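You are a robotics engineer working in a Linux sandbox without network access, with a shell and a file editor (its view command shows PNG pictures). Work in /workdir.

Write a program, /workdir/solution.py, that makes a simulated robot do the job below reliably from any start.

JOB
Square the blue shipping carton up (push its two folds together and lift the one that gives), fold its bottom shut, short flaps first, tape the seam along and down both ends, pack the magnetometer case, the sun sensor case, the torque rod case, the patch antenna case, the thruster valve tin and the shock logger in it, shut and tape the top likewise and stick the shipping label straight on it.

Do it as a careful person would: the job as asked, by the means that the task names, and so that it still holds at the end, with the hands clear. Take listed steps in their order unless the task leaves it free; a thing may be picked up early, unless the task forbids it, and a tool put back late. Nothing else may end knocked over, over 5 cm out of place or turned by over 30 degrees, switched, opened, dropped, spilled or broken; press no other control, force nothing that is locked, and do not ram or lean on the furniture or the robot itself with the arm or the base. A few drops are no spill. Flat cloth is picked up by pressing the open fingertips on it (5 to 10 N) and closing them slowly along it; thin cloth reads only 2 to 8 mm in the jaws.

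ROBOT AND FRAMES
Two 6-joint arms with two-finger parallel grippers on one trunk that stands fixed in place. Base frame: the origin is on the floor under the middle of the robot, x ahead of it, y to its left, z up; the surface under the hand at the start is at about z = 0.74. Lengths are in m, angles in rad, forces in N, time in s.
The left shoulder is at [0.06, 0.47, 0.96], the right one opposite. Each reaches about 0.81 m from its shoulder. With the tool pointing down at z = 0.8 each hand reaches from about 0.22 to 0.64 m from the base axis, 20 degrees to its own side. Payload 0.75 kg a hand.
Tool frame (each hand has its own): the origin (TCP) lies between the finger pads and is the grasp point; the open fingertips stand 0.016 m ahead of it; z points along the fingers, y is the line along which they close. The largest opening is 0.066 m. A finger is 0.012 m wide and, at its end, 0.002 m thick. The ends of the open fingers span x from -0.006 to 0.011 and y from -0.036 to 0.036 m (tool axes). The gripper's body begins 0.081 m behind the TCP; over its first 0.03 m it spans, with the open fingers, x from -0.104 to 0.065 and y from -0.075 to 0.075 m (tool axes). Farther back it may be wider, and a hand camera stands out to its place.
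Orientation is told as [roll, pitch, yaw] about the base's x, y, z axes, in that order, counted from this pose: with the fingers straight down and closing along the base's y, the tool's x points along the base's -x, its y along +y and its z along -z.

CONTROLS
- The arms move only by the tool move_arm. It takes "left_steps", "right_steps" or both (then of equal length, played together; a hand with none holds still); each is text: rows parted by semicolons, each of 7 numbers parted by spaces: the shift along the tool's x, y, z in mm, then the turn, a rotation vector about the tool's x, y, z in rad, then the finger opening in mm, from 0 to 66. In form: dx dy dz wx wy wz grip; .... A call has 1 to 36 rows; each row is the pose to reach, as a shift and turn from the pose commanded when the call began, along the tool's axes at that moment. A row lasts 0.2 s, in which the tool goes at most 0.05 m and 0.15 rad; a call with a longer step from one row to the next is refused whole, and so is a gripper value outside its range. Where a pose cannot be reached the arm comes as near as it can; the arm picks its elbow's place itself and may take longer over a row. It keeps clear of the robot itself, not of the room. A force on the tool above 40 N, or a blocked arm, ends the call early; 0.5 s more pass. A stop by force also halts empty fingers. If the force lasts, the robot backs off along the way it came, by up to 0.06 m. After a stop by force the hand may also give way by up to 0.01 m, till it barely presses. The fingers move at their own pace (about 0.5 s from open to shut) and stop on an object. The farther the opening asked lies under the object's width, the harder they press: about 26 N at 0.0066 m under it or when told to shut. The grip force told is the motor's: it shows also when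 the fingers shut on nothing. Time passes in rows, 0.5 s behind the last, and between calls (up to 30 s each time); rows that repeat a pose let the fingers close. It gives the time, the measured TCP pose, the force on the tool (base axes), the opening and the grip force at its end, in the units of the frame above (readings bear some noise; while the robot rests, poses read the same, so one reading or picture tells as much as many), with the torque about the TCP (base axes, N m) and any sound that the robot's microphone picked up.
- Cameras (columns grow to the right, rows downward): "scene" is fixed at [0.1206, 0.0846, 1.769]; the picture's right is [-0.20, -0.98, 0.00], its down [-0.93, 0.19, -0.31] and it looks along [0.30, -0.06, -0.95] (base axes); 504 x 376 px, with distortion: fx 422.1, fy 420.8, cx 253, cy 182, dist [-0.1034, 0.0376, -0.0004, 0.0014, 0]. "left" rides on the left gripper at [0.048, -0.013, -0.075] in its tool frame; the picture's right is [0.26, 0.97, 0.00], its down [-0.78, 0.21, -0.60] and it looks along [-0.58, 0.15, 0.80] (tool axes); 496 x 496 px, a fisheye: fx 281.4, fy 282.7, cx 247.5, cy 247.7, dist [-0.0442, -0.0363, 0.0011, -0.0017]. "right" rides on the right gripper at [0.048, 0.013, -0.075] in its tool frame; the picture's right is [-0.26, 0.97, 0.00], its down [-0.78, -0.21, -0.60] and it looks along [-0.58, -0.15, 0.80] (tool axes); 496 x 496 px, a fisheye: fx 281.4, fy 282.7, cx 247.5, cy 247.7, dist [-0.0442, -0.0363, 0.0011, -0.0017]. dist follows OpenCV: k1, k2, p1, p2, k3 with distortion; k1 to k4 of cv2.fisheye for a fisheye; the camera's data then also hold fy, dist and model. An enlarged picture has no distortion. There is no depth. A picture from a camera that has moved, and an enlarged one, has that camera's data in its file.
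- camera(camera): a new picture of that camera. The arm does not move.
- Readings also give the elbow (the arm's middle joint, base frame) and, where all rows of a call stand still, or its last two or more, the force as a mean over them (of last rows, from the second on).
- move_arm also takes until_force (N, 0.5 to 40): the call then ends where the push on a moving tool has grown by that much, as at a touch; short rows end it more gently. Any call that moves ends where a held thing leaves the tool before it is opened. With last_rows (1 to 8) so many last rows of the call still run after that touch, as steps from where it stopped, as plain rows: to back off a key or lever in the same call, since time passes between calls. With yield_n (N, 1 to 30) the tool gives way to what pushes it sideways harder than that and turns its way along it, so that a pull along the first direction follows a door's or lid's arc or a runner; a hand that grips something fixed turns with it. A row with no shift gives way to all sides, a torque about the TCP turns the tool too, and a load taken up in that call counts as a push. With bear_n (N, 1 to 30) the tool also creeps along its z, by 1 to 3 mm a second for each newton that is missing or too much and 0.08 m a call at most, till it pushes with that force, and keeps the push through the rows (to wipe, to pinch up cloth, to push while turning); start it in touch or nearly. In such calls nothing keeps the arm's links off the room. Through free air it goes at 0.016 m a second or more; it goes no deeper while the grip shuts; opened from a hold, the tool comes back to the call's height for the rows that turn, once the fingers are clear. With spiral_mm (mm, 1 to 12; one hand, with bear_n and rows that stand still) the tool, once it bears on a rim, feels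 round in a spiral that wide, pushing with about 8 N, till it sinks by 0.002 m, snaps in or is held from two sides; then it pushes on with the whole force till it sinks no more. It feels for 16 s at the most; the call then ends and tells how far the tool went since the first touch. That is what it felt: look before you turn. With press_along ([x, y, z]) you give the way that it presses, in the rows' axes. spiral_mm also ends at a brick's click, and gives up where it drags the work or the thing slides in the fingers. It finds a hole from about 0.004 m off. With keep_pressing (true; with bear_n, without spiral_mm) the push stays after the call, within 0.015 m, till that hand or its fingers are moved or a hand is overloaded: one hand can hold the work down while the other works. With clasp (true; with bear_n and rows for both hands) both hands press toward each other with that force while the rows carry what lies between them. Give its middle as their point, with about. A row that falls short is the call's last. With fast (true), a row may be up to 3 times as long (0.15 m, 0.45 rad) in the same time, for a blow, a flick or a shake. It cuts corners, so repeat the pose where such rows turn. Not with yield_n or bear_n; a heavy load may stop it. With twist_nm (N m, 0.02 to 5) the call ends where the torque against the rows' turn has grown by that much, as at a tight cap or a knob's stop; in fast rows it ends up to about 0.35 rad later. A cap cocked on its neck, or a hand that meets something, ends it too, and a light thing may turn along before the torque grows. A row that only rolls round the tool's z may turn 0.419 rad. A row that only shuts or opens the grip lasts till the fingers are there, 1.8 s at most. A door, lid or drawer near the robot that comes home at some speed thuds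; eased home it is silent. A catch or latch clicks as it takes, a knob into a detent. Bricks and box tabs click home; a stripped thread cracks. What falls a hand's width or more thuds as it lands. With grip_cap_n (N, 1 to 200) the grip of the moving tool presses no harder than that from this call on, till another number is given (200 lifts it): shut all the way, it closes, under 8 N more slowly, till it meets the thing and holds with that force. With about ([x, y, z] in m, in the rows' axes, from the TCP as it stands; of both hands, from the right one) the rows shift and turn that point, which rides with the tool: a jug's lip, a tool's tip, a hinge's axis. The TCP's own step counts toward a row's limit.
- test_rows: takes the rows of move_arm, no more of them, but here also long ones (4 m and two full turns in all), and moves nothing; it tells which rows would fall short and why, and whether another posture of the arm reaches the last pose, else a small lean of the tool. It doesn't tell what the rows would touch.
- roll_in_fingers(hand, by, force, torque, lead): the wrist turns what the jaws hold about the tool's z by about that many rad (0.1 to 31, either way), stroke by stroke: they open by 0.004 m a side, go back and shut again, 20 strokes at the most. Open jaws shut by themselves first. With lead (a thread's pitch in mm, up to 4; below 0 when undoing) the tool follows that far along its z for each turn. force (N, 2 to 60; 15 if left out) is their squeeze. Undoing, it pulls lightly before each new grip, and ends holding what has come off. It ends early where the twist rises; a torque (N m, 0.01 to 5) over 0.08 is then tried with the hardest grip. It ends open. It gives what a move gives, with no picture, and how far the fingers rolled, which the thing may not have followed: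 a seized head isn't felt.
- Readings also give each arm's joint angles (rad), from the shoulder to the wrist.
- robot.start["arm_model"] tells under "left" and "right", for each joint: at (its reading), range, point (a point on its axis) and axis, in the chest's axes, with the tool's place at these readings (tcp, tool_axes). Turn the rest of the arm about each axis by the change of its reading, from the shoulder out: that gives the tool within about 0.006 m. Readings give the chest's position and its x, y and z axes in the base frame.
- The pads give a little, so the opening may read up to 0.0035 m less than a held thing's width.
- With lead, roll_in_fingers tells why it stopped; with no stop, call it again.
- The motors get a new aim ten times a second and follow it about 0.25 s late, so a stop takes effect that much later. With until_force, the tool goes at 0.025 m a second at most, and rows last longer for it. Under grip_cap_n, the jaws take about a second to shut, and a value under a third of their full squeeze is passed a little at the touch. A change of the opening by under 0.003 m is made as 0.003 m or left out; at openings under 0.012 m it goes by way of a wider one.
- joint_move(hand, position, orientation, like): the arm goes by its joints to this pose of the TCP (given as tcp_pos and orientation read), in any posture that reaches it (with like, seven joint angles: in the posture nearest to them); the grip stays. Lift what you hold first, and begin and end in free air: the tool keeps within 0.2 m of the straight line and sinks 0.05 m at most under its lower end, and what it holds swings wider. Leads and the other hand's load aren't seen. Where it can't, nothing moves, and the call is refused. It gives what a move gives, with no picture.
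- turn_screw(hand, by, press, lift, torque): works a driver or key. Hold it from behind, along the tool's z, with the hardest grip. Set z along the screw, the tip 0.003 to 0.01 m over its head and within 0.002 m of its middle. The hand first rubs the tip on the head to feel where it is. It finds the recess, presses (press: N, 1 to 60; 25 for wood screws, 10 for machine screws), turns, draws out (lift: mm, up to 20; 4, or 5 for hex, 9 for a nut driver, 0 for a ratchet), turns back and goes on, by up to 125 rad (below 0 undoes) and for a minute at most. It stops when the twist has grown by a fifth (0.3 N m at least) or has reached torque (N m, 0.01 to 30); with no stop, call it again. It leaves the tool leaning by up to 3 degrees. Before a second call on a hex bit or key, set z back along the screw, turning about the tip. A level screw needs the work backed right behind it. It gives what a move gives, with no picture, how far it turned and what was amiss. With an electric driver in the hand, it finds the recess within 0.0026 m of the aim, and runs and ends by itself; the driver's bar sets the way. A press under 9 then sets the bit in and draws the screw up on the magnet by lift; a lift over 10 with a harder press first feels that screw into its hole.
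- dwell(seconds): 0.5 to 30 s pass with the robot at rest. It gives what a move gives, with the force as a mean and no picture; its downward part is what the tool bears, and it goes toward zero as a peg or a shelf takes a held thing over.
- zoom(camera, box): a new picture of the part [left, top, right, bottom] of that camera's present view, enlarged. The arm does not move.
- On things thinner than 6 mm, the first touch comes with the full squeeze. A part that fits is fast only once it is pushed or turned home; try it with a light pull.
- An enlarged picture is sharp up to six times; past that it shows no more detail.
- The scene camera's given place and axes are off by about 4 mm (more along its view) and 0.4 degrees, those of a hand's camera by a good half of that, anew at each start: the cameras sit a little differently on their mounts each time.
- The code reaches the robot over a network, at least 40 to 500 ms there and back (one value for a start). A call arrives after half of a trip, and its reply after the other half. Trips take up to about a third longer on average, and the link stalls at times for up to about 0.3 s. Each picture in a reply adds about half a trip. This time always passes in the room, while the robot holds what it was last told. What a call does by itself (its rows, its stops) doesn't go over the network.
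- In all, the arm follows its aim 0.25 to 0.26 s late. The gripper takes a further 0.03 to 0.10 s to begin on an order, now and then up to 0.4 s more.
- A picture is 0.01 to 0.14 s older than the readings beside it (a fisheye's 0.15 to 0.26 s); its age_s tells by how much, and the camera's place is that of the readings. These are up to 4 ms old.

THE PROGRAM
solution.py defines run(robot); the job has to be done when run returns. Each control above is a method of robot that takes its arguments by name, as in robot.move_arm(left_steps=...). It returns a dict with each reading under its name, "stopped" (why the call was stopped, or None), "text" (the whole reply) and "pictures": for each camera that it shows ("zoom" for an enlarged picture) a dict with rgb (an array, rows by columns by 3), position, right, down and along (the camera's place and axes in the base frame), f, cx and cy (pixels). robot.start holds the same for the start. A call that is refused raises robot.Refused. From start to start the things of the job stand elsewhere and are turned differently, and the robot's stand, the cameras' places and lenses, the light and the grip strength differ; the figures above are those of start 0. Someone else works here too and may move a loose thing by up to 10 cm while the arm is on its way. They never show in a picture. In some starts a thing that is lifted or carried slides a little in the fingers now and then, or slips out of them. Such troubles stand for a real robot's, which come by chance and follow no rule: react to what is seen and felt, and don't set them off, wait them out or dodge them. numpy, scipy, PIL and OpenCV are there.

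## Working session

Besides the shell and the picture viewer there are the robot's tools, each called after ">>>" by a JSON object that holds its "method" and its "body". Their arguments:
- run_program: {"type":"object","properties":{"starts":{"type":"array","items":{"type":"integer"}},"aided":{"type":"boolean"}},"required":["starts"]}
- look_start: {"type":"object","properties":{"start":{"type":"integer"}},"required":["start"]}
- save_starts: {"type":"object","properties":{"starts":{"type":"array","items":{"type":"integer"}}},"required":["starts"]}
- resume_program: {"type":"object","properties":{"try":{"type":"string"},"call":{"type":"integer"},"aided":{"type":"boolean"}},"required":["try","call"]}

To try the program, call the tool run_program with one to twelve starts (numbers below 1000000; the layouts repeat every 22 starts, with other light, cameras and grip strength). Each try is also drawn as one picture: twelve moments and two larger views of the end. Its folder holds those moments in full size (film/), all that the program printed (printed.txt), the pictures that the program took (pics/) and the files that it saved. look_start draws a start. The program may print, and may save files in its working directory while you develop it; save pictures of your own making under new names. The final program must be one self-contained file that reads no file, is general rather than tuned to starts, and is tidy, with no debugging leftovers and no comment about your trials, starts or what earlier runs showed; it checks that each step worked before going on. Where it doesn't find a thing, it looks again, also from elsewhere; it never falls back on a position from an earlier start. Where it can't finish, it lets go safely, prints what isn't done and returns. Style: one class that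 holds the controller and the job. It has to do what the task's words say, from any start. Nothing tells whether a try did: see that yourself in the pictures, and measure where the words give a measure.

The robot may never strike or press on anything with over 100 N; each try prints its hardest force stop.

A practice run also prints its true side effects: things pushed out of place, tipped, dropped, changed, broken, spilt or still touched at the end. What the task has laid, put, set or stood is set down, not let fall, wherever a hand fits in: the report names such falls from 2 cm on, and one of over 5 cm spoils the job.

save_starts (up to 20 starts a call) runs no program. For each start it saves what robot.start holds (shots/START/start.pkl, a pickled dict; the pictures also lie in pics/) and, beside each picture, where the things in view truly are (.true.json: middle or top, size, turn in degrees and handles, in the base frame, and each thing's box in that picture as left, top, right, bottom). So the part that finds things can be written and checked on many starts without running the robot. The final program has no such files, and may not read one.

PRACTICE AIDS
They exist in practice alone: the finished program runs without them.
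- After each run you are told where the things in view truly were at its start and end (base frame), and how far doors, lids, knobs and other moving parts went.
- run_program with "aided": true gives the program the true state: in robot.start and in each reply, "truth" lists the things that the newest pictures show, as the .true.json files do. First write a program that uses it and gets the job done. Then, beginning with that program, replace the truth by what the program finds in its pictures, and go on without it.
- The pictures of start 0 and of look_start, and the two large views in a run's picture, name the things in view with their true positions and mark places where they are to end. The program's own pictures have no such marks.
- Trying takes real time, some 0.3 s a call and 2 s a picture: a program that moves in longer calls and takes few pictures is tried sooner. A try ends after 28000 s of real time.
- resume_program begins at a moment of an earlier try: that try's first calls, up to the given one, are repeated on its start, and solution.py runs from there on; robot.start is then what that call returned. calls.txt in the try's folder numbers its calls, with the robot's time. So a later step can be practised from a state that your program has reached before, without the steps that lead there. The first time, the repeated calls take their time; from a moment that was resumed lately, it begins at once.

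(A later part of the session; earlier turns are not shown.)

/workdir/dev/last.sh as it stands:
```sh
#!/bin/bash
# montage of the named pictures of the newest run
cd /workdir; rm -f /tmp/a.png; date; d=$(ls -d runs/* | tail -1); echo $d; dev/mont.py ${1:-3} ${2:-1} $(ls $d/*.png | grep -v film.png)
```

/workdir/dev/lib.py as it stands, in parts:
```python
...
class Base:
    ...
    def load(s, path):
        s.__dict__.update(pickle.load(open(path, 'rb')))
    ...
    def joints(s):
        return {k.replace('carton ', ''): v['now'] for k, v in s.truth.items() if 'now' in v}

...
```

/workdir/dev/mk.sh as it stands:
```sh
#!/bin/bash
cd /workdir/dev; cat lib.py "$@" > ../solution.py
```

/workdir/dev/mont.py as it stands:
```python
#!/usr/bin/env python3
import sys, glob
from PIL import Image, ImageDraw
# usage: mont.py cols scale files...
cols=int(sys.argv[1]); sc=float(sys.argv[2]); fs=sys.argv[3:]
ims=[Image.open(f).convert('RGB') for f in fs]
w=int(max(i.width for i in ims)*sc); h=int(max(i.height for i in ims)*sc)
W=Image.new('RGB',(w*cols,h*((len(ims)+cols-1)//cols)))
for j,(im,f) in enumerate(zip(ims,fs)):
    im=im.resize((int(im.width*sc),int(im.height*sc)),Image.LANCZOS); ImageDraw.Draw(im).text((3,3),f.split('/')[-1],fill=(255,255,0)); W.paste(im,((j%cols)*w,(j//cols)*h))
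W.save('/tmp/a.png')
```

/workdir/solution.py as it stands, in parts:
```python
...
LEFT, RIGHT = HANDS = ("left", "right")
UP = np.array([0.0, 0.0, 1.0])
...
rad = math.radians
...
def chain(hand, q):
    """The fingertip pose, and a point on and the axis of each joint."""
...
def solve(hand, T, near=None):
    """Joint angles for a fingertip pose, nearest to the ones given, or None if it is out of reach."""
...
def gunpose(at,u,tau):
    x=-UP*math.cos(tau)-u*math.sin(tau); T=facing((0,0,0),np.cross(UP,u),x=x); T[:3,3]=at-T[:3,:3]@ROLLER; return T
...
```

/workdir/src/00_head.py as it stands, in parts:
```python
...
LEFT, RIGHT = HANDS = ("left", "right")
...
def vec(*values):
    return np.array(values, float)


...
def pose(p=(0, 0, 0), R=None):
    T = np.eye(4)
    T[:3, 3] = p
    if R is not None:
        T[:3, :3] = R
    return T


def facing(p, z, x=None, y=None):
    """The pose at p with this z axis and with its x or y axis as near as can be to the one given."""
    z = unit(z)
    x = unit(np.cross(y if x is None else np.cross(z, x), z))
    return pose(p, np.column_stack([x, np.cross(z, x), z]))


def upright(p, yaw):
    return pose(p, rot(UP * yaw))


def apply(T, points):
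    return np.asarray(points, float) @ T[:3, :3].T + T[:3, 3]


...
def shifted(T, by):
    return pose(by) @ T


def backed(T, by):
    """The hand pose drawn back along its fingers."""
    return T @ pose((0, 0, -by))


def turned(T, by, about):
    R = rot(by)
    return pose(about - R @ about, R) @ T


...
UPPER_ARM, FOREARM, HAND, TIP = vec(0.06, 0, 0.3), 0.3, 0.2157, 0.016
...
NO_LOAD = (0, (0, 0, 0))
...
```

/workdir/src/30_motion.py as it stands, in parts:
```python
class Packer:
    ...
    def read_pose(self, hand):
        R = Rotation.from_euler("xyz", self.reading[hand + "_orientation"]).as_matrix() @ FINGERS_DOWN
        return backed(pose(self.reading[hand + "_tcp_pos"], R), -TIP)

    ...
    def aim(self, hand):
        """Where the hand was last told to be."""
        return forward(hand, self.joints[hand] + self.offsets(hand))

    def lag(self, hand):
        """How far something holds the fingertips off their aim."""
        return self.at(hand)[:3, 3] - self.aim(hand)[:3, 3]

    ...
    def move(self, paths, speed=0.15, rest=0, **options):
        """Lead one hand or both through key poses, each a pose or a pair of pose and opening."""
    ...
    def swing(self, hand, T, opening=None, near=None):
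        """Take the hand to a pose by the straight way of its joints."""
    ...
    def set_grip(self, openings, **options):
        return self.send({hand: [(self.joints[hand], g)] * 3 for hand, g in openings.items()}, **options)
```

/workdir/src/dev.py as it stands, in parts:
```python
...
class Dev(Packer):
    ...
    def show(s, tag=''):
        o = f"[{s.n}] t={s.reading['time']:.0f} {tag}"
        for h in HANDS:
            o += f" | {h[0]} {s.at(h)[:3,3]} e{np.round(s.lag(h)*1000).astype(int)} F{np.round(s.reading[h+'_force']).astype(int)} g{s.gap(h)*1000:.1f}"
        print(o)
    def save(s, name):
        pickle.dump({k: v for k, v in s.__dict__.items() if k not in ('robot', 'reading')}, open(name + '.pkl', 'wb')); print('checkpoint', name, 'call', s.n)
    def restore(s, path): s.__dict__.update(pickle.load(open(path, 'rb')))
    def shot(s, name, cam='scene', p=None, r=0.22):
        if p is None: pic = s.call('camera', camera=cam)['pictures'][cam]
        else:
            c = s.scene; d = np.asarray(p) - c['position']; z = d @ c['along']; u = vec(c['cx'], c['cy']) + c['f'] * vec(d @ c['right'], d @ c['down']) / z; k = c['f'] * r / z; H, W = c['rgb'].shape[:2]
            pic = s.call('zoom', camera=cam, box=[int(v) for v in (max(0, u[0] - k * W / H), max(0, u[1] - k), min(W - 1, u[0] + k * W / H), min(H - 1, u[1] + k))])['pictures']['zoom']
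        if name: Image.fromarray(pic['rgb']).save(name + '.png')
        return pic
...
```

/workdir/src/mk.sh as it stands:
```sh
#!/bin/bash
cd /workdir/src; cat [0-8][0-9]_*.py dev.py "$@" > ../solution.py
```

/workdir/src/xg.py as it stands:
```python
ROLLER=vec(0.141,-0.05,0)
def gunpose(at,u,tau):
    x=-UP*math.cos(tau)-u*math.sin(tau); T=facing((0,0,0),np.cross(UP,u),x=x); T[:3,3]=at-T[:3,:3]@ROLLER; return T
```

>>> {"method": "resume_program", "body": {"try": "044_start2", "call": 241, "aided": true}}

```text
start 2: the program crashed; ended at 423 s after 11 calls; force stops 0; side effects: ship carton back bottom is still touched; ship gun is still touched; picture: runs/045_start2/film.png
truly, at the start (base frame, m): blue shipping carton middle [0.418, 0.073, 0.742], turned -103.0 degrees; magnetometer case middle [0.372, 0.307, 0.754], turned 64.0 degrees; blue shipping carton inside top [0.374, 0.083, 0.828], turned -103.0 degrees; sun sensor case middle [0.615, 0.26, 0.753], turned -177.0 degrees; torque rod case middle [0.668, 0.43, 0.754], turned -19.0 degrees; patch antenna case middle [0.534, 0.288, 0.751], turned 175.0 degrees; thruster valve tin middle [0.454, 0.323, 0.756], turned -95.0 degrees; shock logger middle [0.411, 0.509, 0.75], turned -163.0 degrees; shipping label middle [0.696, -0.345, 0.815], turned -66.0 degrees; blue shipping carton back bottom flap middle [0.288, -0.072, 0.752], turned to 0.0 degrees (shut 90.0, open 0.0); blue shipping carton back wall middle [0.38, -0.093, 0.752], turned to 178.0 degrees (shut 90.0, open 0.0); blue shipping carton front bottom flap middle [0.326, 0.094, 0.742], turned to 0.0 degrees (shut 90.0, open 0.0); blue shipping carton left bottom flap middle [0.338, 0.127, 0.749], turned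 to 0.0 degrees (shut 90.0, open 0.0); blue shipping carton back top flap middle [0.471, -0.114, 0.752], turned to 0.0 degrees (shut 90.0, open 0.0); blue shipping carton left wall middle [0.426, 0.107, 0.749], turned to 2.0 degrees (shut 90.0, open 0.0); blue shipping carton front top flap middle [0.509, 0.052, 0.742], turned to 0.0 degrees (shut 90.0, open 0.0)
truly, at the end (base frame, m): blue shipping carton middle [0.346, -0.118, 0.876], turned -32.0 degrees; magnetometer case middle [0.372, 0.307, 0.754], turned 64.0 degrees; blue shipping carton inside top [0.393, -0.045, 0.921], turned -32.0 degrees; sun sensor case middle [0.615, 0.26, 0.753], turned -177.0 degrees; torque rod case middle [0.668, 0.43, 0.754], turned -19.0 degrees; patch antenna case middle [0.534, 0.288, 0.751], turned 175.0 degrees; thruster valve tin middle [0.454, 0.323, 0.756], turned -95.0 degrees; shock logger middle [0.411, 0.509, 0.75], turned -163.0 degrees; shipping label middle [0.696, -0.345, 0.815], turned -66.0 degrees; blue shipping carton back bottom flap middle [0.41, -0.004, 0.927], turned to 90.2 degrees (shut 90.0, open 0.0); blue shipping carton back wall middle [0.433, 0.032, 0.876], turned to 87.9 degrees (shut 90.0, open 0.0); red tape gun middle [0.17, 0.107, 1.021], turned -34.0 degrees; blue shipping carton left bottom flap middle [0.324, 0.0, 0.921], turned to 92.6 degrees (shut 90.0, open 0.0); blue shipping carton right bottom flap middle [0.456, -0.086, 0.922], turned to 91.2 degrees (shut 90.0, open 0.0); blue shipping carton front bottom flap middle [0.369, -0.082, 0.927], turned to 90.0 degrees (shut 90.0, open 0.0); blue shipping carton left wall middle [0.287, 0.022, 0.876], turned to 92.1 degrees (shut 90.0, open 0.0)
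truly, parts that move: blue shipping carton back bottom flap turns from 90 (shut) to 0 (open) degrees: 0 at the start, 0 to 90.3 on the way, 90.2 at the end; blue shipping carton back wall turns from 90 (shut) to 0 (open) degrees: 178 at the start, 87.9 to 178 on the way, 87.9 at the end; blue shipping carton front bottom flap turns from 90 (shut) to 0 (open) degrees: 0 at the start, 0 to 90.1 on the way, 90 at the end; blue shipping carton left bottom flap turns from 90 (shut) to 0 (open) degrees: 0 at the start, 0 to 92.6 on the way, 92.6 at the end; blue shipping carton back top flap turns from 90 (shut) to 0 (open) degrees: 0 at the start, 0 to 0 on the way, 0 at the end; blue shipping carton left wall turns from 90 (shut) to 0 (open) degrees: 2 at the start, 2 to 92.1 on the way, 92.1 at the end; blue shipping carton front top flap turns from 90 (shut) to 0 (open) degrees: 0 at the start, 0 to 0 on the way, 0 at the end; blue shipping carton right bottom flap turns from 90 (shut) to 0 (open) degrees: 91.3 at the start, 91.2 to 91.3 on the way, 91.2 at the end
[242] t=404 STOP stopped in row 5 (right hand): the arm was blocked; the commanded pose is now the measured one | l [0.424 0.01  0.933] e[ 1 -2 15] F[ 4 -2  4] g40.0 | r [0.145 0.147 0.927] e[-17  10 -67] F[-1  2 -3] g21.9
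[243] t=409  | l [0.425 0.011 0.933] e[ 2 -2 15] F[ 4 -1  2] g39.7 | r [0.171 0.129 1.006] e[-7  3 12] F[-4 12 -6] g21.9
[244] t=410 55 | l [0.425 0.011 0.934] e[ 2 -2 15] F[ 2 -2  1] g39.8 | r [0.182 0.122 1.018] e[-5  2 12] F[-3  9 -5] g21.9
[245] t=412 50 | l [0.425 0.011 0.933] e[ 2 -2 15] F[ 1 -1  2] g39.9 | r [0.193 0.114 1.03 ] e[-4  1 12] F[-2 10 -5] g21.9
[246] t=414 45 | l [0.425 0.011 0.933] e[ 2 -2 15] F[ 1 -2  2] g39.9 | r [0.205 0.108 1.041] e[-3  2 12] F[-2 10 -4] g21.9
[247] t=415 40 | l [0.425 0.011 0.934] e[ 2 -2 15] F[ 2 -1  1] g39.9 | r [0.215 0.101 1.05 ] e[-3  1 12] F[-1 10 -4] g21.9
[248] t=417 35 | l [0.425 0.011 0.934] e[ 2 -2 15] F[ 1 -1  0] g39.9 | r [0.226 0.094 1.059] e[-3  2 13] F[-1  9 -5] g21.9
[249] t=418 30 | l [0.425 0.011 0.934] e[ 2 -2 15] F[ 1 -1  1] g39.9 | r [0.237 0.087 1.066] e[-3  2 13] F[ 0  8 -4] g21.9
[250] t=420 25 | l [0.425 0.011 0.934] e[ 2 -2 15] F[ 2 -1  0] g39.9 | r [0.247 0.079 1.073] e[-4  2 14] F[ 1  9 -3] g21.9
[251] t=423  | l [0.425 0.011 0.934] e[ 2 -2 15] F[ 2 -1  2] g39.9 | r [0.144 0.148 1.048] e[-3  0 15] F[  1 -10  -5] g21.9
b carton ([0.346, -0.118, 0.876], -32.0, 90) lw=92 rw=92 bw=88 ltf=-0 rbf=91 lbf=93 bbf=90 btf=0 rtf=0 fbf=90 ftf=1 gun ([0.17, 0.107, 1.021], -34.0, 90)
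Traceback (most recent call last):
  File "solution.py", line 336, in run
    s.move({RIGHT: [W(0.19, 0.08, 45), W(0.0, 0.1, 10), W(-0.1, 0.1, 0)]}); s.move({LEFT: shifted(s.aim(LEFT), UP * 0.08)}); s.rep('c', C, 0.2)
    ~~~~~~^^^^^^^^^^^^^^^^^^^^^^^^^^^^^^^^^^^^^^^^^^^^^^^^^^^^^^^^^^^^^^^^
  File "solution.py", line 274, in move
    raise Failed(f"the {hand} hand can't reach {np.round(T[:3, 3], 2)}")
<run_path>.Failed: the right hand can't reach [0.15 0.15 1.16]
```

```bash
/workdir/dev/last.sh 2 1.2
```

```text
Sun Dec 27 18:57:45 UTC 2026
runs/045_start2
```

View /tmp/a.png

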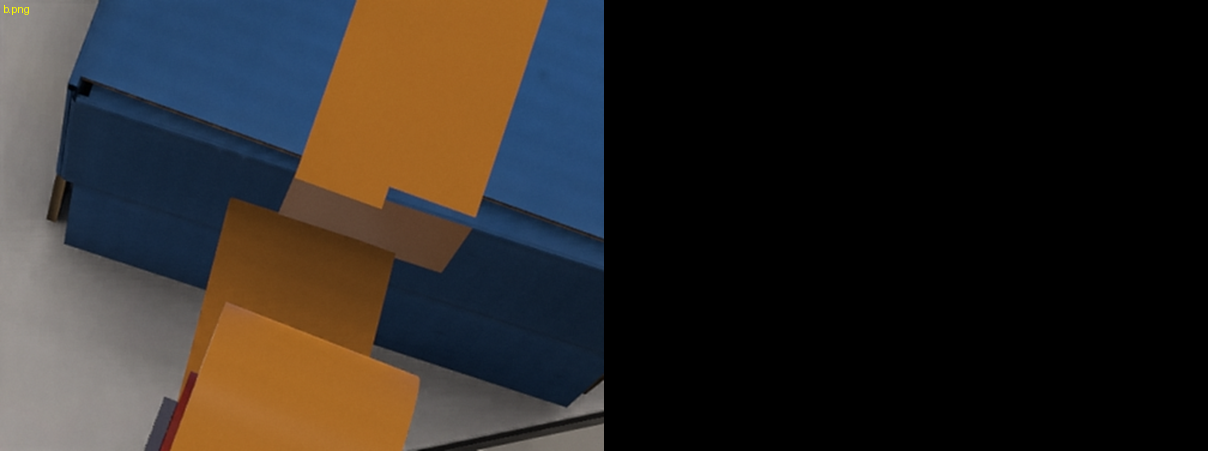

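```bash
cd /workdir; tail -16 runs/045_start2/calls.txt; tail -16 runs/044_start2/calls.txt; cat > /tmp/t.py <<'E'
import pickle
exec(open('/workdir/solution.py').read())
d=pickle.load(open('/workdir/runs/044_start2/t4.pkl','rb')); C,u,H=d['C'],d['u'],d['H']
W = lambda a, b, t=0: gunpose(C + u * a + UP * b, u, rad(t)) @ H
q=d['joints'][RIGHT]; print(q)
for a,b,t in ((0.19,-0.05,60),(0.135,-0.055,60),(0.116,-0.055,60),(0.116,0,60),(0.116,0,45),(0.116,0,70),(0,0,20),(-0.12,0,0)):
    q1=solve(RIGHT,W(a,b,t),q); print(a,b,t,q1, q1 is not None and chain(RIGHT,q1)[1][3])
E
python3 /tmp/t.py; python3 dev/mont.py 4 0.7 runs/045_start2/film/*
```

```text
237 398.7 s move_arm
238 399.8 s move_arm
239 399.9 s zoom
240 402.2 s move_arm
241 402.4 s zoom
242 404.1 s move_arm
243 408.8 s move_arm
244 410.4 s move_arm
245 412.1 s move_arm
246 413.8 s move_arm
247 415.2 s move_arm
248 416.7 s move_arm
249 418.1 s move_arm
250 419.6 s move_arm
251 422.9 s move_arm
252 423.0 s zoom
226 385.8 s move_arm
227 385.9 s zoom
228 386.3 s camera
229 388.8 s move_arm
230 390.5 s move_arm
231 391.8 s move_arm
232 392.8 s move_arm
233 393.9 s move_arm
234 395.1 s move_arm
235 396.4 s move_arm
236 397.6 s move_arm
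237 398.7 s move_arm
238 399.8 s move_arm
239 399.9 s zoom
240 402.2 s move_arm
241 402.4 s zoom
[ 1.811  0.924  0.741 -1.258  1.362  0.437]
0.19 -0.05 60 [ 1.801  0.933  0.72  -1.264  1.39   0.454] [-0.071  0.09   1.066]
0.135 -0.055 60 [ 1.732  0.744  1.094 -1.315  1.272  0.617] [-0.026  0.06   1.061]
0.116 -0.055 60 [ 1.705  0.694  1.186 -1.334  1.237  0.654] [-0.01   0.049  1.061]
0.116 0 60 [ 1.705  0.642  1.091 -1.287  1.275  0.504] [-0.01   0.049  1.116]
0.116 0 45 [ 1.617  0.466  1.183 -1.109  1.142  0.542] [0.038 0.017 1.178]
0.116 0 70 [ 1.744  0.765  1.034 -1.395  1.348  0.466] [-0.034  0.065  1.067]
0 0 20 [ 1.105  0.117  1.485 -0.499  0.678  0.194] [ 0.237 -0.118  1.242]
-0.12 0 0 [ 0.542  0.248  1.274  0.488  0.816 -0.63 ] [ 0.429 -0.247  1.251]
```

View /tmp/a.png

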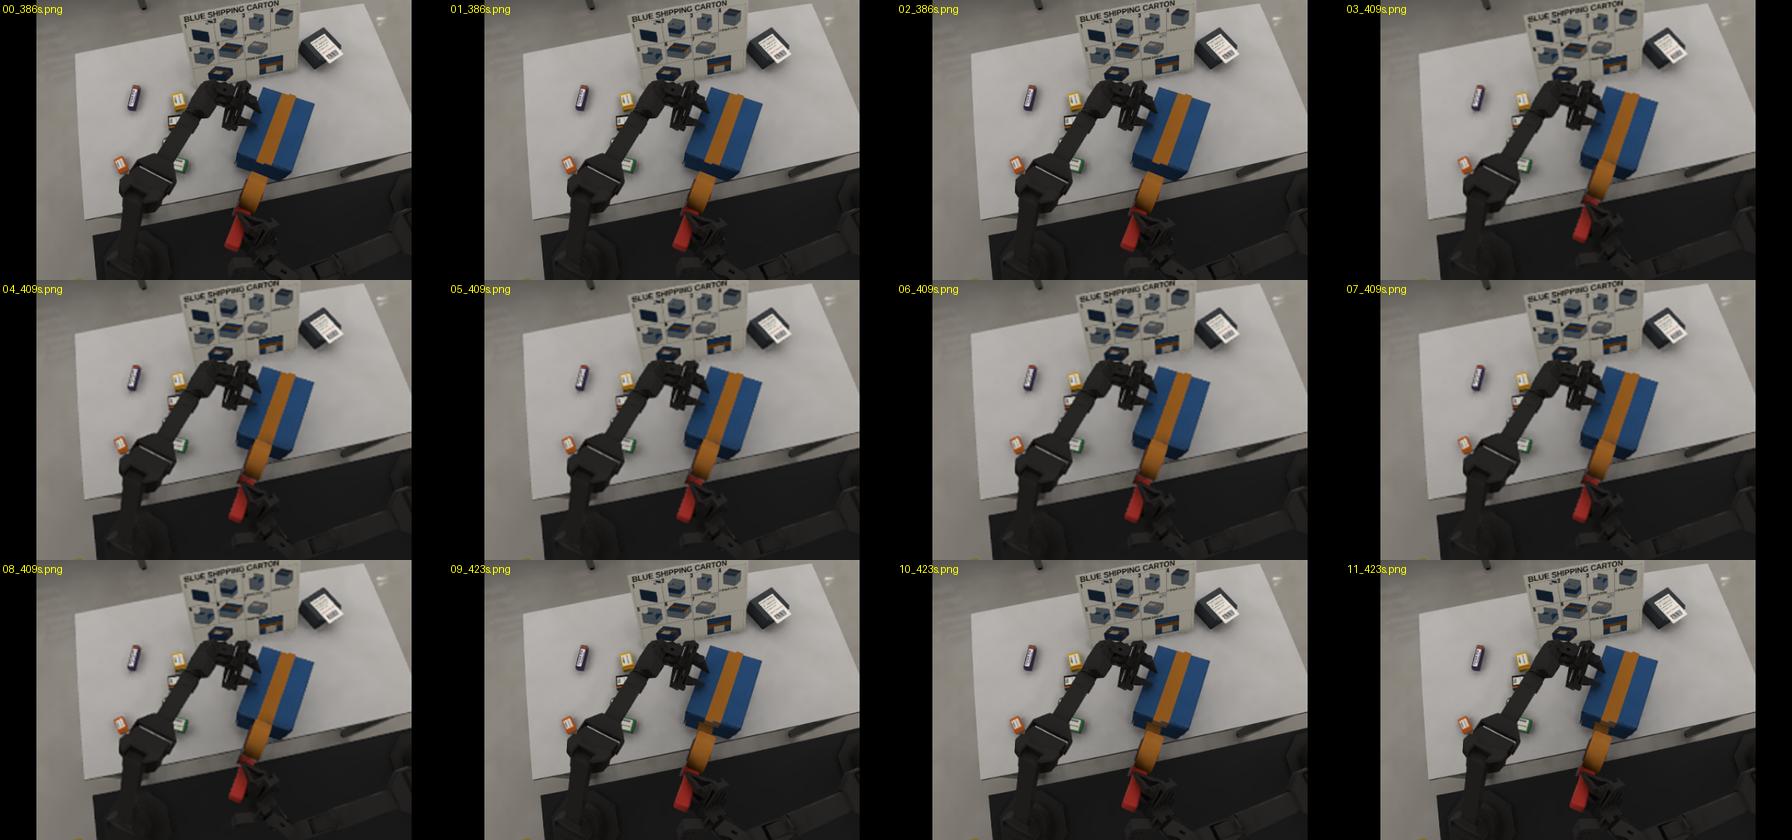

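```bash
cd /workdir/src; cat > x7.py <<'E'
def run(robot):
    s = Dev(robot); s.restore('/workdir/runs/044_start2/t4.pkl'); C, u = s.C, s.u; w = -np.cross(UP, u)
    W = lambda a, b, t=0: gunpose(C + u * a + UP * b - w * 0.002, u, rad(t)) @ s.H
    s.show(); print(s.reading['right_joint angles'], s.joints[RIGHT])
    call = s.call
    def spy(c, **k):
        if c == 'move_arm': print(k); print(robot.test_rows(**k)['text'][:300])
        return call(c, **k)
    s.call = spy
    for a in (0.18, 0.17):
        s.move({RIGHT: [W(a, -0.051, 60)]}, speed=0.05); s.show(); print(s.reading['right_joint angles'], s.joints[RIGHT])
    s.call = call
    for a in (0.16, 0.15, 0.14):
        s.move({RIGHT: [W(a, -0.051, 60)]}, speed=0.05); s.show(); print(s.reading['right_joint angles'], s.joints[RIGHT])
E
./mk.sh xg.py x7.py
```

```text
(no output)
```

>>> {"method": "resume_program", "body": {"try": "044_start2", "call": 241, "aided": true}}

```text
start 2: the program ran to its end; ended at 408 s after 7 calls; force stops 0; side effects: ship carton back bottom is still touched; ship gun is still touched; picture: runs/046_start2/film.png
truly, at the start (base frame, m): blue shipping carton middle [0.418, 0.073, 0.742], turned -103.0 degrees; magnetometer case middle [0.372, 0.307, 0.754], turned 64.0 degrees; blue shipping carton inside top [0.374, 0.083, 0.828], turned -103.0 degrees; sun sensor case middle [0.615, 0.26, 0.753], turned -177.0 degrees; torque rod case middle [0.668, 0.43, 0.754], turned -19.0 degrees; patch antenna case middle [0.534, 0.288, 0.751], turned 175.0 degrees; thruster valve tin middle [0.454, 0.323, 0.756], turned -95.0 degrees; shock logger middle [0.411, 0.509, 0.75], turned -163.0 degrees; shipping label middle [0.696, -0.345, 0.815],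 turned -66.0 degrees; blue shipping carton back bottom flap middle [0.288, -0.072, 0.752], turned to 0.0 degrees (shut 90.0, open 0.0); blue shipping carton back wall middle [0.38, -0.093, 0.752], turned to 178.0 degrees (shut 90.0, open 0.0); blue shipping carton front bottom flap middle [0.326, 0.094, 0.742], turned to 0.0 degrees (shut 90.0, open 0.0); blue shipping carton left bottom flap middle [0.338, 0.127, 0.749], turned to 0.0 degrees (shut 90.0, open 0.0); blue shipping carton back top flap middle [0.471, -0.114, 0.752], turned to 0.0 degrees (shut 90.0, open 0.0); blue shipping carton left wall middle [0.426, 0.107, 0.749], turned to 2.0 degrees (shut 90.0, open 0.0); blue shipping carton front top flap middle [0.509, 0.052, 0.742], turned to 0.0 degrees (shut 90.0, open 0.0)
truly, at the end (base frame, m): blue shipping carton middle [0.339, -0.115, 0.876], turned -33.0 degrees; magnetometer case middle [0.372, 0.307, 0.754], turned 64.0 degrees; blue shipping carton inside top [0.387, -0.043, 0.921], turned -33.0 degrees; sun sensor case middle [0.615, 0.26, 0.753], turned -177.0 degrees; torque rod case middle [0.668, 0.43, 0.754], turned -19.0 degrees; patch antenna case middle [0.534, 0.288, 0.751], turned 175.0 degrees; thruster valve tin middle [0.454, 0.323, 0.756], turned -95.0 degrees; shock logger middle [0.411, 0.509, 0.75], turned -163.0 degrees; shipping label middle [0.696, -0.345, 0.815], turned -66.0 degrees; blue shipping carton back bottom flap middle [0.406, -0.003, 0.927], turned to 90.3 degrees (shut 90.0, open 0.0); blue shipping carton back wall middle [0.43, 0.033, 0.876], turned to 87.9 degrees (shut 90.0, open 0.0); red tape gun middle [0.187, 0.095, 0.979], turned -36.0 degrees; blue shipping carton left bottom flap middle [0.32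, 0.004, 0.921], turned to 92.6 degrees (shut 90.0, open 0.0); blue shipping carton right bottom flap middle [0.449, -0.086, 0.922], turned to 91.2 degrees (shut 90.0, open 0.0); blue shipping carton front bottom flap middle [0.363, -0.079, 0.927], turned to 90.0 degrees (shut 90.0, open 0.0); blue shipping carton left wall middle [0.283, 0.026, 0.876], turned to 92.1 degrees (shut 90.0, open 0.0)
truly, parts that move: blue shipping carton back bottom flap turns from 90 (shut) to 0 (open) degrees: 0 at the start, 0 to 90.3 on the way, 90.3 at the end; blue shipping carton back wall turns from 90 (shut) to 0 (open) degrees: 178 at the start, 87.9 to 178 on the way, 87.9 at the end; blue shipping carton front bottom flap turns from 90 (shut) to 0 (open) degrees: 0 at the start, 0 to 90 on the way, 90 at the end; blue shipping carton left bottom flap turns from 90 (shut) to 0 (open) degrees: 0 at the start, 0 to 92.6 on the way, 92.6 at the end; blue shipping carton back top flap turns from 90 (shut) to 0 (open) degrees: 0 at the start, 0 to 0 on the way, 0 at the end; blue shipping carton left wall turns from 90 (shut) to 0 (open) degrees: 2 at the start, 2 to 92.1 on the way, 92.1 at the end; blue shipping carton front top flap turns from 90 (shut) to 0 (open) degrees: 0 at the start, 0 to 0 on the way, 0 at the end; blue shipping carton right bottom flap turns from 90 (shut) to 0 (open) degrees: 91.2 at the start, 91.2 to 91.2 on the way, 91.2 at the end
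[241] t=402  | l [0.424 0.011 0.933] e[ 1 -2 15] F[-2  1 12] g40.0 | r [0.116 0.166 0.998] e[-1 -1  0] F[  4 -11  -4] g21.9
[1.812, 0.923, 0.0, 0.737, -1.244, 1.368, 0.456] [ 1.811  0.924  0.741 -1.258  1.362  0.437]
{'right_steps': '-2.18688 -27.24393 -1.12277 0.01031 -0.01849 0.03809 0.00000; 1.70919 -28.88608 1.58265 0.01005 -0.01821 0.03763 0.00000'}
every row is in reach
[242] t=404  | l [0.424 0.011 0.933] e[ 1 -2 15] F[ 0  1 12] g40.0 | r [0.126 0.162 0.996] e[ 1  0 -2] F[-4 14 -4] g21.9
[1.796, 0.885, 0.0, 0.819, -1.253, 1.339, 0.489] [ 1.799  0.882  0.826 -1.266  1.338  0.474]
{'right_steps': '3.67987 -2.21886 2.49642 -0.00018 0.00025 -0.00045 0.00000; 7.35534 -4.44989 4.99098 -0.00032 0.00050 -0.00090 0.00000'}
every row is in reach
[243] t=405  | l [0.424 0.011 0.933] e[ 1 -2 15] F[-1  2 12] g40.0 | r [0.134 0.157 0.994] e[ 1  0 -3] F[-3 14 -6] g21.9
[1.784, 0.852, 0.0, 0.887, -1.26, 1.316, 0.518] [ 1.787  0.843  0.898 -1.275  1.316  0.504]
[244] t=406  | l [0.424 0.011 0.933] e[ 1 -2 15] F[ 0  1 12] g40.0 | r [0.142 0.15  0.994] e[ 0 -1 -3] F[-3 11 -5] g21.9
[1.772, 0.81, 0.0, 0.963, -1.272, 1.293, 0.553] [ 1.774  0.809  0.963 -1.283  1.296  0.531]
[245] t=407  | l [0.424 0.011 0.933] e[ 1 -2 15] F[-1  1 13] g40.0 | r [0.15  0.145 0.993] e[ 1  0 -5] F[-3 12 -6] g21.9
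[1.759, 0.785, 0.0, 1.018, -1.281, 1.276, 0.578] [ 1.761  0.777  1.022 -1.292  1.276  0.555]
[246] t=408  | l [0.424 0.011 0.933] e[ 1 -2 15] F[ 0  2 13] g40.0 | r [0.158 0.14  0.994] e[ 0  0 -4] F[-2 11 -5] g21.9
[1.747, 0.754, 0.0, 1.072, -1.288, 1.257, 0.599] [ 1.748  0.748  1.077 -1.301  1.257  0.576]
```

```bash
cd /workdir/src; cat > x7.py <<'E'
def run(robot):
    s = Dev(robot); s.restore('/workdir/runs/044_start2/t4.pkl'); C, u = s.C, s.u; w = -np.cross(UP, u)
    W = lambda a, b, t=0: gunpose(C + u * a + UP * b - w * 0.002, u, rad(t)) @ s.H
    def rep(tag): print(tag, 'cmd-read', np.round((s.sent[RIGHT][:3, 3] - s.read_pose(RIGHT)[:3, 3]) * 1000), np.round(s.lag(RIGHT) * 1000), s.reading['stopped'])
    for sp in (0.015, 0.025, 0.05, 0.1, 0.2):
        ok = s.move({RIGHT: [W(0.145, -0.04, 60)]}, speed=sp); rep(f'in {sp}')
        if not ok: print(s.reading['text'][:600]); break
        s.move({RIGHT: [W(0.19, -0.05, 60)]}, speed=sp); rep(f'out {sp}')
E
./mk.sh xg.py x7.py
```

```text
(no output)
```

>>> {"method": "resume_program", "body": {"try": "044_start2", "call": 241, "aided": true}}

```text
start 2: the program ran to its end; ended at 417 s after 5 calls; force stops 0; side effects: ship carton back bottom is still touched; ship gun is still touched; picture: runs/047_start2/film.png
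truly, at the start (base frame, m): blue shipping carton middle [0.418, 0.073, 0.742], turned -103.0 degrees; magnetometer case middle [0.372, 0.307, 0.754], turned 64.0 degrees; blue shipping carton inside top [0.374, 0.083, 0.828], turned -103.0 degrees; sun sensor case middle [0.615, 0.26, 0.753], turned -177.0 degrees; torque rod case middle [0.668, 0.43, 0.754], turned -19.0 degrees; patch antenna case middle [0.534, 0.288, 0.751], turned 175.0 degrees; thruster valve tin middle [0.454, 0.323, 0.756], turned -95.0 degrees; shock logger middle [0.411, 0.509, 0.75], turned -163.0 degrees; shipping label middle [0.696, -0.345, 0.815], turned -66.0 degrees; blue shipping carton back bottom flap middle [0.288, -0.072, 0.752], turned to 0.0 degrees (shut 90.0, open 0.0); blue shipping carton back wall middle [0.38, -0.093, 0.752], turned to 178.0 degrees (shut 90.0, open 0.0); blue shipping carton front bottom flap middle [0.326, 0.094, 0.742], turned to 0.0 degrees (shut 90.0, open 0.0); blue shipping carton left bottom flap middle [0.338, 0.127, 0.749], turned to 0.0 degrees (shut 90.0, open 0.0); blue shipping carton back top flap middle [0.471, -0.114, 0.752], turned to 0.0 degrees (shut 90.0, open 0.0); blue shipping carton left wall middle [0.426, 0.107, 0.749], turned to 2.0 degrees (shut 90.0, open 0.0); blue shipping carton front top flap middle [0.509, 0.052, 0.742], turned to 0.0 degrees (shut 90.0, open 0.0)
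truly, at the end (base frame, m): blue shipping carton middle [0.339, -0.115, 0.876], turned -33.0 degrees; magnetometer case middle [0.372, 0.307, 0.754], turned 64.0 degrees; blue shipping carton inside top [0.387, -0.043, 0.921], turned -33.0 degrees; sun sensor case middle [0.615, 0.26, 0.753], turned -177.0 degrees; torque rod case middle [0.668, 0.43, 0.754], turned -19.0 degrees; patch antenna case middle [0.534, 0.288, 0.751], turned 175.0 degrees; thruster valve tin middle [0.454, 0.323, 0.756], turned -95.0 degrees; shock logger middle [0.411, 0.509, 0.75], turned -163.0 degrees; shipping label middle [0.696, -0.345, 0.815], turned -66.0 degrees; blue shipping carton back bottom flap middle [0.406, -0.003, 0.927], turned to 90.3 degrees (shut 90.0, open 0.0); blue shipping carton back wall middle [0.43, 0.033, 0.876], turned to 87.9 degrees (shut 90.0, open 0.0); red tape gun middle [0.168, 0.107, 0.925], turned -38.0 degrees; blue shipping carton left bottom flap middle [0.32, 0.003, 0.921], turned to 92.6 degrees (shut 90.0, open 0.0); blue shipping carton right bottom flap middle [0.449, -0.086, 0.922], turned to 91.2 degrees (shut 90.0, open 0.0); blue shipping carton front bottom flap middle [0.363, -0.079, 0.927], turned to 90.0 degrees (shut 90.0, open 0.0); blue shipping carton left wall middle [0.283, 0.026, 0.876], turned to 92.1 degrees (shut 90.0, open 0.0)
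truly, parts that move: blue shipping carton back bottom flap turns from 90 (shut) to 0 (open) degrees: 0 at the start, 0 to 90.3 on the way, 90.3 at the end; blue shipping carton back wall turns from 90 (shut) to 0 (open) degrees: 178 at the start, 87.9 to 178 on the way, 87.9 at the end; blue shipping carton front bottom flap turns from 90 (shut) to 0 (open) degrees: 0 at the start, 0 to 90 on the way, 90 at the end; blue shipping carton left bottom flap turns from 90 (shut) to 0 (open) degrees: 0 at the start, 0 to 92.6 on the way, 92.6 at the end; blue shipping carton back top flap turns from 90 (shut) to 0 (open) degrees: 0 at the start, 0 to 0 on the way, 0 at the end; blue shipping carton left wall turns from 90 (shut) to 0 (open) degrees: 2 at the start, 2 to 92.1 on the way, 92.1 at the end; blue shipping carton front top flap turns from 90 (shut) to 0 (open) degrees: 0 at the start, 0 to 0 on the way, 0 at the end; blue shipping carton right bottom flap turns from 90 (shut) to 0 (open) degrees: 91.2 at the start, 91.2 to 91.2 on the way, 91.2 at the end
in 0.015 cmd-read [ 3. -3. 43.] [ 0.  1. -3.] None
out 0.015 cmd-read [-0.  1. 19.] [-2.  0. -1.] None
in 0.025 cmd-read [ 4. -2. 44.] [-0. -1. -3.] None
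out 0.025 cmd-read [-1.  1. 19.] [-1.  0. -1.] None
[246] t=417 STOP stopped in row 5 (right hand): the arm was blocked; the commanded pose is now the measured one | l [0.424 0.01  0.933] e[ 1 -2 15] F[ 4 -3  5] g40.0 | r [0.139 0.153 0.936] e[-15  10 -73] F[ 1 -1 -3] g21.9
in 0.05 cmd-read [0. 0. 0.] [0. 0. 0.] stopped in row 5 (right hand): the arm was blocked; the commanded pose is now the measured one
time: 417.1
left_tcp_pos: [0.4222, 0.0206, 0.9324]
left_orientation: [-0.122, 0.658, 0.925]
left_force: [3.9, -2.6, 4.6]
left_ft_torque: [0.14, 0.15, -0.09]
left_finger_gap: 0.04
left_grip_force: 0.0
left_joint angles: [0.682, 0.716, 0.0, 1.052, 0.682, 1.272, 1.475]
left_elbow: [0.247, 0.3181, 1.1479]
right_tcp_pos: [0.118, 0.1518, 0.938]
right_orientation: [-1.176, -0.314, 1.838]
right_force: [0.9, -1.2, -2.8]
right_ft_torque: [0.24, 0.15, 0.03]
right_finger_gap: 0.0219
right_grip_force: 32.9
right_joint angles: [1.775, 0.915, 0.0, 0.944, -1.253, 1.295, 0.545]
right_elbow: [0.0048, -0.2019, 1
```

```bash
cd /workdir/src; cat > x7.py <<'E'
def run(robot):
    s = Dev(robot); s.restore('/workdir/runs/044_start2/t4.pkl'); C, u = s.C, s.u; w = -np.cross(UP, u)
    W = lambda a, b, t=0: gunpose(C + u * a + UP * b - w * 0.002, u, rad(t)) @ s.H
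    s.move({RIGHT: [W(0.116, -0.055, 60)]}, speed=0.02); s.show()
    for t in range(55, 29, -5):
        s.move({RIGHT: [W(0.116 + max(0, 45 - t) * 0.0004, -0.055, t)]}, speed=0.02); s.show(str(t))
    s.move({RIGHT: W(0.17, -0.05, 40)}, speed=0.02); s.rep('b', C + u * 0.125 - UP * 0.03, 0.06)
    s.move({RIGHT: [W(0.165, 0.03, 35)]}, speed=0.02)
    s.move({LEFT: shifted(s.aim(LEFT), UP * 0.08)}); s.rep('c', C, 0.2)
    s.move({RIGHT: [W(0.05, 0.05, 20), W(-0.1, 0.05, 0)]}, speed=0.05)
    s.move({RIGHT: [shifted(s.aim(RIGHT), vec(-0.1, -0.25, 0))]}, speed=0.05)
    s.save('t5')
    s.move({LEFT: shifted(s.aim(LEFT), UP * 0.05)})
    for k, (p, z) in enumerate([(C - u * 0.17 + w * 0.08 + UP * 0.04, -UP * 0.6 - w * 0.5 - u * 0.3)]):
        T = facing(p, z, x=-u); print(solve(LEFT, T)); s.swing(LEFT, T); s.shot(f'l{k}', LEFT)
E
./mk.sh xg.py x7.py;  ./dry.py 2 /workdir/runs/044_start2/t4.pkl | tail -3
```

```text
c carton ([0.339, -0.115, 0.876], -33.0, 90) lw=92 rw=92 bw=88 ltf=-0 rbf=91 lbf=93 bbf=90 btf=0 rtf=0 fbf=90 ftf=1 gun ([0.144, 0.121, 0.983], -36.0, 89)
checkpoint t5 call 256
NoneTraceback (most recent call last):
  File "/workdir/src/./dry.py", line 36, in <module>
    os.makedirs('/tmp/dry',exist_ok=True); os.chdir('/tmp/dry'); r=R(); M['run'](r); print('dry ok',r.t)
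                                                                        ~~~~~~~~^^^
  File "/workdir/solution.py", line 342, in run
    T = facing(p, z, x=-u); print(solve(LEFT, T)); s.swing(LEFT, T); s.shot(f'l{k}', LEFT)
                                                   ~~~~~~~^^^^^^^^^
  File "/workdir/solution.py", line 282, in swing
    raise Failed(f"the {hand} hand can't reach {np.round(T[:3, 3], 2)}")
<run_path>.Failed: the left hand can't reach [ 0.57 -0.07  0.97]
```

```bash
cd /workdir/src; cat > x7.py <<'E'
def run(robot):
    s = Dev(robot); s.restore('/workdir/runs/044_start2/t4.pkl'); C, u = s.C, s.u; w = -np.cross(UP, u)
    W = lambda a, b, t=0: gunpose(C + u * a + UP * b - w * 0.002, u, rad(t)) @ s.H
    s.move({RIGHT: [W(0.116, -0.055, 60)]}, speed=0.02); s.show()
    for t in range(55, 29, -5):
        s.move({RIGHT: [W(0.116 + max(0, 45 - t) * 0.0004, -0.055, t)]}, speed=0.02); s.show(str(t))
    s.move({RIGHT: W(0.17, -0.05, 40)}, speed=0.02); s.rep('b', C + u * 0.125 - UP * 0.03, 0.06)
    s.move({RIGHT: [W(0.165, 0.03, 35)]}, speed=0.02)
    s.move({LEFT: [shifted(s.aim(LEFT), UP * 0.08), shifted(s.aim(LEFT), UP * 0.1 + w * 0.15)]}); s.rep(None, C, 0.2)
    s.move({RIGHT: [W(0.05, 0.05, 20), W(-0.1, 0.05, 0)]}, speed=0.05)
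    s.save('t5')
    G = upright((0.442, -0.338, 0.769), rad(5)); T = G @ facing((-0.05, -0.018, -0.017), -UP, x=(1, 0, 0))
    nose = apply(G, (0.145, -0.05, -0.029)); pad = backed(T, TIP)[:3, 3]
    def A(b): return shifted(T, apply(turned(pose(), G[:3, 1] * rad(b), nose), pad) - pad)
    T0 = shifted(A(38), vec(-0.06, 0, 0.2))
    s.move({RIGHT: facing(T0[:3, 3], -UP, x=np.cross(UP, u))}); s.swing(RIGHT, T0, near=vec(0.3, 0, 2, 0, 1, -2.8)); s.rep(None)
    s.move({RIGHT: shifted(A(38), UP * 0.02)}, speed=0.08); s.move({RIGHT: A(37)}, speed=0.03); s.rep('c', G[:3, 3])
    s.set_grip({RIGHT: 0}, grip_cap_n=10); s.load[RIGHT] = NO_LOAD
    s.move({RIGHT: [A(b) for b in (30, 20)]}, speed=0.05); s.rep(None, G[:3, 3])
    s.move({RIGHT: [A(b) for b in (10, 0)]}, speed=0.05); s.rep(None, G[:3, 3])
    s.set_grip({RIGHT: 0.05}, grip_cap_n=200); s.move({RIGHT: backed(T, 0.15)}); s.rep('d', G[:3, 3]); s.save('t6')
    T = facing(C - u * 0.26 - w * 0.1 + UP * 0.06, -UP + u * 0.3 + w * 0.2, x=-u - w * 0.5); print(solve(RIGHT, T)); s.swing(RIGHT, T); s.shot('e', RIGHT); s.save('t7')
E
./mk.sh xg.py x7.py;  ./dry.py 2 /workdir/runs/044_start2/t4.pkl | tail -3
```

```text
[ 0.256  0.684  0.764  0.348  1.732 -1.787]
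checkpoint t7 call 271
dry ok 59.39999999999999
```

>>> {"method": "resume_program", "body": {"try": "044_start2", "call": 241, "aided": true}}

```text
start 2: the program ran to its end; ended at 465 s after 30 calls; force stops 0; side effects: none; picture: runs/048_start2/film.png
truly, at the start (base frame, m): blue shipping carton middle [0.418, 0.073, 0.742], turned -103.0 degrees; magnetometer case middle [0.372, 0.307, 0.754], turned 64.0 degrees; blue shipping carton inside top [0.374, 0.083, 0.828], turned -103.0 degrees; sun sensor case middle [0.615, 0.26, 0.753], turned -177.0 degrees; torque rod case middle [0.668, 0.43, 0.754], turned -19.0 degrees; patch antenna case middle [0.534, 0.288, 0.751], turned 175.0 degrees; thruster valve tin middle [0.454, 0.323, 0.756], turned -95.0 degrees; shock logger middle [0.411, 0.509, 0.75], turned -163.0 degrees; shipping label middle [0.696, -0.345, 0.815], turned -66.0 degrees; blue shipping carton back bottom flap middle [0.288, -0.072, 0.752], turned to 0.0 degrees (shut 90.0, open 0.0); blue shipping carton back wall middle [0.38, -0.093, 0.752], turned to 178.0 degrees (shut 90.0, open 0.0); blue shipping carton front bottom flap middle [0.326, 0.094, 0.742], turned to 0.0 degrees (shut 90.0, open 0.0); blue shipping carton left bottom flap middle [0.338, 0.127, 0.749], turned to 0.0 degrees (shut 90.0, open 0.0); blue shipping carton back top flap middle [0.471, -0.114, 0.752], turned to 0.0 degrees (shut 90.0, open 0.0); blue shipping carton left wall middle [0.426, 0.107, 0.749], turned to 2.0 degrees (shut 90.0, open 0.0); blue shipping carton front top flap middle [0.509, 0.052, 0.742], turned to 0.0 degrees (shut 90.0, open 0.0)
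truly, at the end (base frame, m): blue shipping carton middle [0.341, -0.113, 0.876], turned -33.0 degrees; magnetometer case middle [0.372, 0.307, 0.754], turned 64.0 degrees; blue shipping carton inside top [0.389, -0.041, 0.921], turned -33.0 degrees; sun sensor case middle [0.615, 0.26, 0.753], turned -177.0 degrees; torque rod case middle [0.668, 0.43, 0.754], turned -19.0 degrees; patch antenna case middle [0.534, 0.288, 0.751], turned 175.0 degrees; thruster valve tin middle [0.454, 0.323, 0.756], turned -95.0 degrees; shock logger middle [0.411, 0.509, 0.75], turned -163.0 degrees; shipping label middle [0.696, -0.345, 0.815], turned -66.0 degrees; blue shipping carton back wall middle [0.431, 0.035, 0.876], turned to 87.9 degrees (shut 90.0, open 0.0); blue shipping carton back bottom flap middle [0.407, -0.001, 0.927], turned to 90.3 degrees (shut 90.0, open 0.0); blue shipping carton right wall middle [0.488, -0.106, 0.876], turned to 92.1 degrees (shut 90.0, open 0.0); blue shipping carton right bottom flap middle [0.451, -0.084, 0.922], turned to 91.2 degrees (shut 90.0, open 0.0); red tape gun middle [0.445, -0.337, 0.769], turned 6.0 degrees; blue shipping carton left bottom flap middle [0.321, 0.006, 0.921], turned to 92.6 degrees (shut 90.0, open 0.0); blue shipping carton right top flap middle [0.487, -0.106, 0.787], turned to 0.4 degrees (shut 90.0, open 0.0)
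truly, parts that move: blue shipping carton back bottom flap turns from 90 (shut) to 0 (open) degrees: 0 at the start, 0 to 90.3 on the way, 90.3 at the end; blue shipping carton back wall turns from 90 (shut) to 0 (open) degrees: 178 at the start, 87.9 to 178 on the way, 87.9 at the end; blue shipping carton front bottom flap turns from 90 (shut) to 0 (open) degrees: 0 at the start, 0 to 90 on the way, 90 at the end; blue shipping carton left bottom flap turns from 90 (shut) to 0 (open) degrees: 0 at the start, 0 to 92.6 on the way, 92.6 at the end; blue shipping carton back top flap turns from 90 (shut) to 0 (open) degrees: 0 at the start, -0.7 to 0 on the way, -0.7 at the end; blue shipping carton left wall turns from 90 (shut) to 0 (open) degrees: 2 at the start, 2 to 92.1 on the way, 92.1 at the end; blue shipping carton front top flap turns from 90 (shut) to 0 (open) degrees: 0 at the start, 0 to 0 on the way, 0 at the end; blue shipping carton right bottom flap turns from 90 (shut) to 0 (open) degrees: 91.2 at the start, 91.2 to 91.2 on the way, 91.2 at the end
1 12] g39.9 | r [0.2   0.109 1.028] e[-8  3  0] F[-4 11 -4] g21.9
[246] t=413 40 | l [0.425 0.011 0.933] e[ 1 -2 14] F[ 0  1 12] g39.9 | r [0.209 0.103 1.039] e[-9  4  1] F[-4 10 -2] g21.9
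[247] t=415 35 | l [0.425 0.011 0.933] e[ 1 -2 14] F[-1  1 12] g39.8 | r [0.218 0.096 1.049] e[-11   4   2] F[-4 11 -1] g21.9
[248] t=416 30 | l [0.425 0.011 0.933] e[ 1 -2 14] F[ 0  1 12] g39.8 | r [0.228 0.089 1.058] e[-11   5   5] F[-4  9  0] g21.9
[249] t=421  | l [0.425 0.011 0.933] e[ 1 -2 14] F[-1  1 12] g40.0 | r [0.173 0.128 1.043] e[-1  0  0] F[ 1 -9 -6] g21.9
b carton ([0.34, -0.115, 0.876], -33.0, 90) lw=92 rw=92 bw=88 ltf=-0 rbf=91 lbf=93 bbf=90 btf=0 rtf=0 fbf=90 ftf=1 gun ([0.197, 0.088, 1.011], -35.0, 89)
[252] t=430  | l [0.507 0.136 1.021] e[ 0 -1  3] F[-11   5  -4] g40.0 | r [0.19  0.117 1.133] e[-1 -1  2] F[ 0  2 -6] g21.9
 carton ([0.341, -0.113, 0.876], -33.0, 90) lw=92 rw=92 bw=88 ltf=-0 rbf=91 lbf=93 bbf=90 btf=-1 rtf=0 fbf=90 ftf=1 gun ([0.212, 0.079, 1.098], -36.0, 89)
    254 heard: snap
checkpoint t5 call 255
[257] t=446  | l [0.508 0.137 1.021] e[1 0 3] F[-3  2 -1] g40.0 | r [ 0.391 -0.359  1.065] e[-2 -4 -1] F[ 4  0 -4] g21.7
 carton ([0.341, -0.113, 0.876], -33.0, 90) lw=92 rw=92 bw=88 ltf=-0 rbf=91 lbf=93 bbf=90 btf=-1 rtf=0 fbf=90 ftf=1 gun ([0.442, -0.334, 1.048], 5.0, 40)
[260] t=451  | l [0.509 0.137 1.021] e[1 0 2] F[-2  1  0] g40.0 | r [ 0.453 -0.358  0.866] e[ 3 -2  2] F[0 0 4] g21.7
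c carton ([0.341, -0.113, 0.876], -33.0, 90) lw=92 rw=92 bw=88 ltf=-0 rbf=91 lbf=93 bbf=90 btf=-1 rtf=0 fbf=90 ftf=1 gun ([0.504, -0.332, 0.851], 5.0, 38)
[263] t=454  | l [0.509 0.137 1.02 ] e[1 0 2] F[-2  1  0] g40.0 | r [ 0.414 -0.36   0.814] e[-1 -2 -3] F[ 2  0 -1] g22.0
 carton ([0.341, -0.113, 0.876], -33.0, 90) lw=92 rw=92 bw=88 ltf=-0 rbf=91 lbf=93 bbf=90 btf=-1 rtf=0 fbf=90 ftf=1 gun ([0.468, -0.335, 0.814], 5.0, 19)
[265] t=457  | l [0.509 0.137 1.02 ] e[1 0 2] F[-2  1  0] g40.0 | r [ 0.393 -0.361  0.752] e[-1 -1  0] F[ 1 -2 11] g21.8
 carton ([0.341, -0.113, 0.876], -33.0, 90) lw=92 rw=92 bw=88 ltf=-0 rbf=91 lbf=93 bbf=90 btf=-1 rtf=0 fbf=90 ftf=1 gun ([0.445, -0.337, 0.769], 6.0, 0)
[268] t=461  | l [0.509 0.137 1.02 ] e[1 0 1] F[-2  1  0] g40.0 | r [ 0.393 -0.361  0.902] e[-1 -1  0] F[ 0  0 -3] g49.9
d carton ([0.341, -0.113, 0.876], -33.0, 90) lw=92 rw=92 bw=88 ltf=-0 rbf=91 lbf=93 bbf=90 btf=-1 rtf=0 fbf=90 ftf=1 gun ([0.445, -0.337, 0.769], 6.0, 0)
checkpoint t6 call 269
[ 0.256  0.684  0.764  0.348  1.732 -1.787]
checkpoint t7 call 271
```

```bash
/workdir/dev/last.sh 2 1.2
```

```text
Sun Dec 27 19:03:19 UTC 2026
runs/048_start2
```

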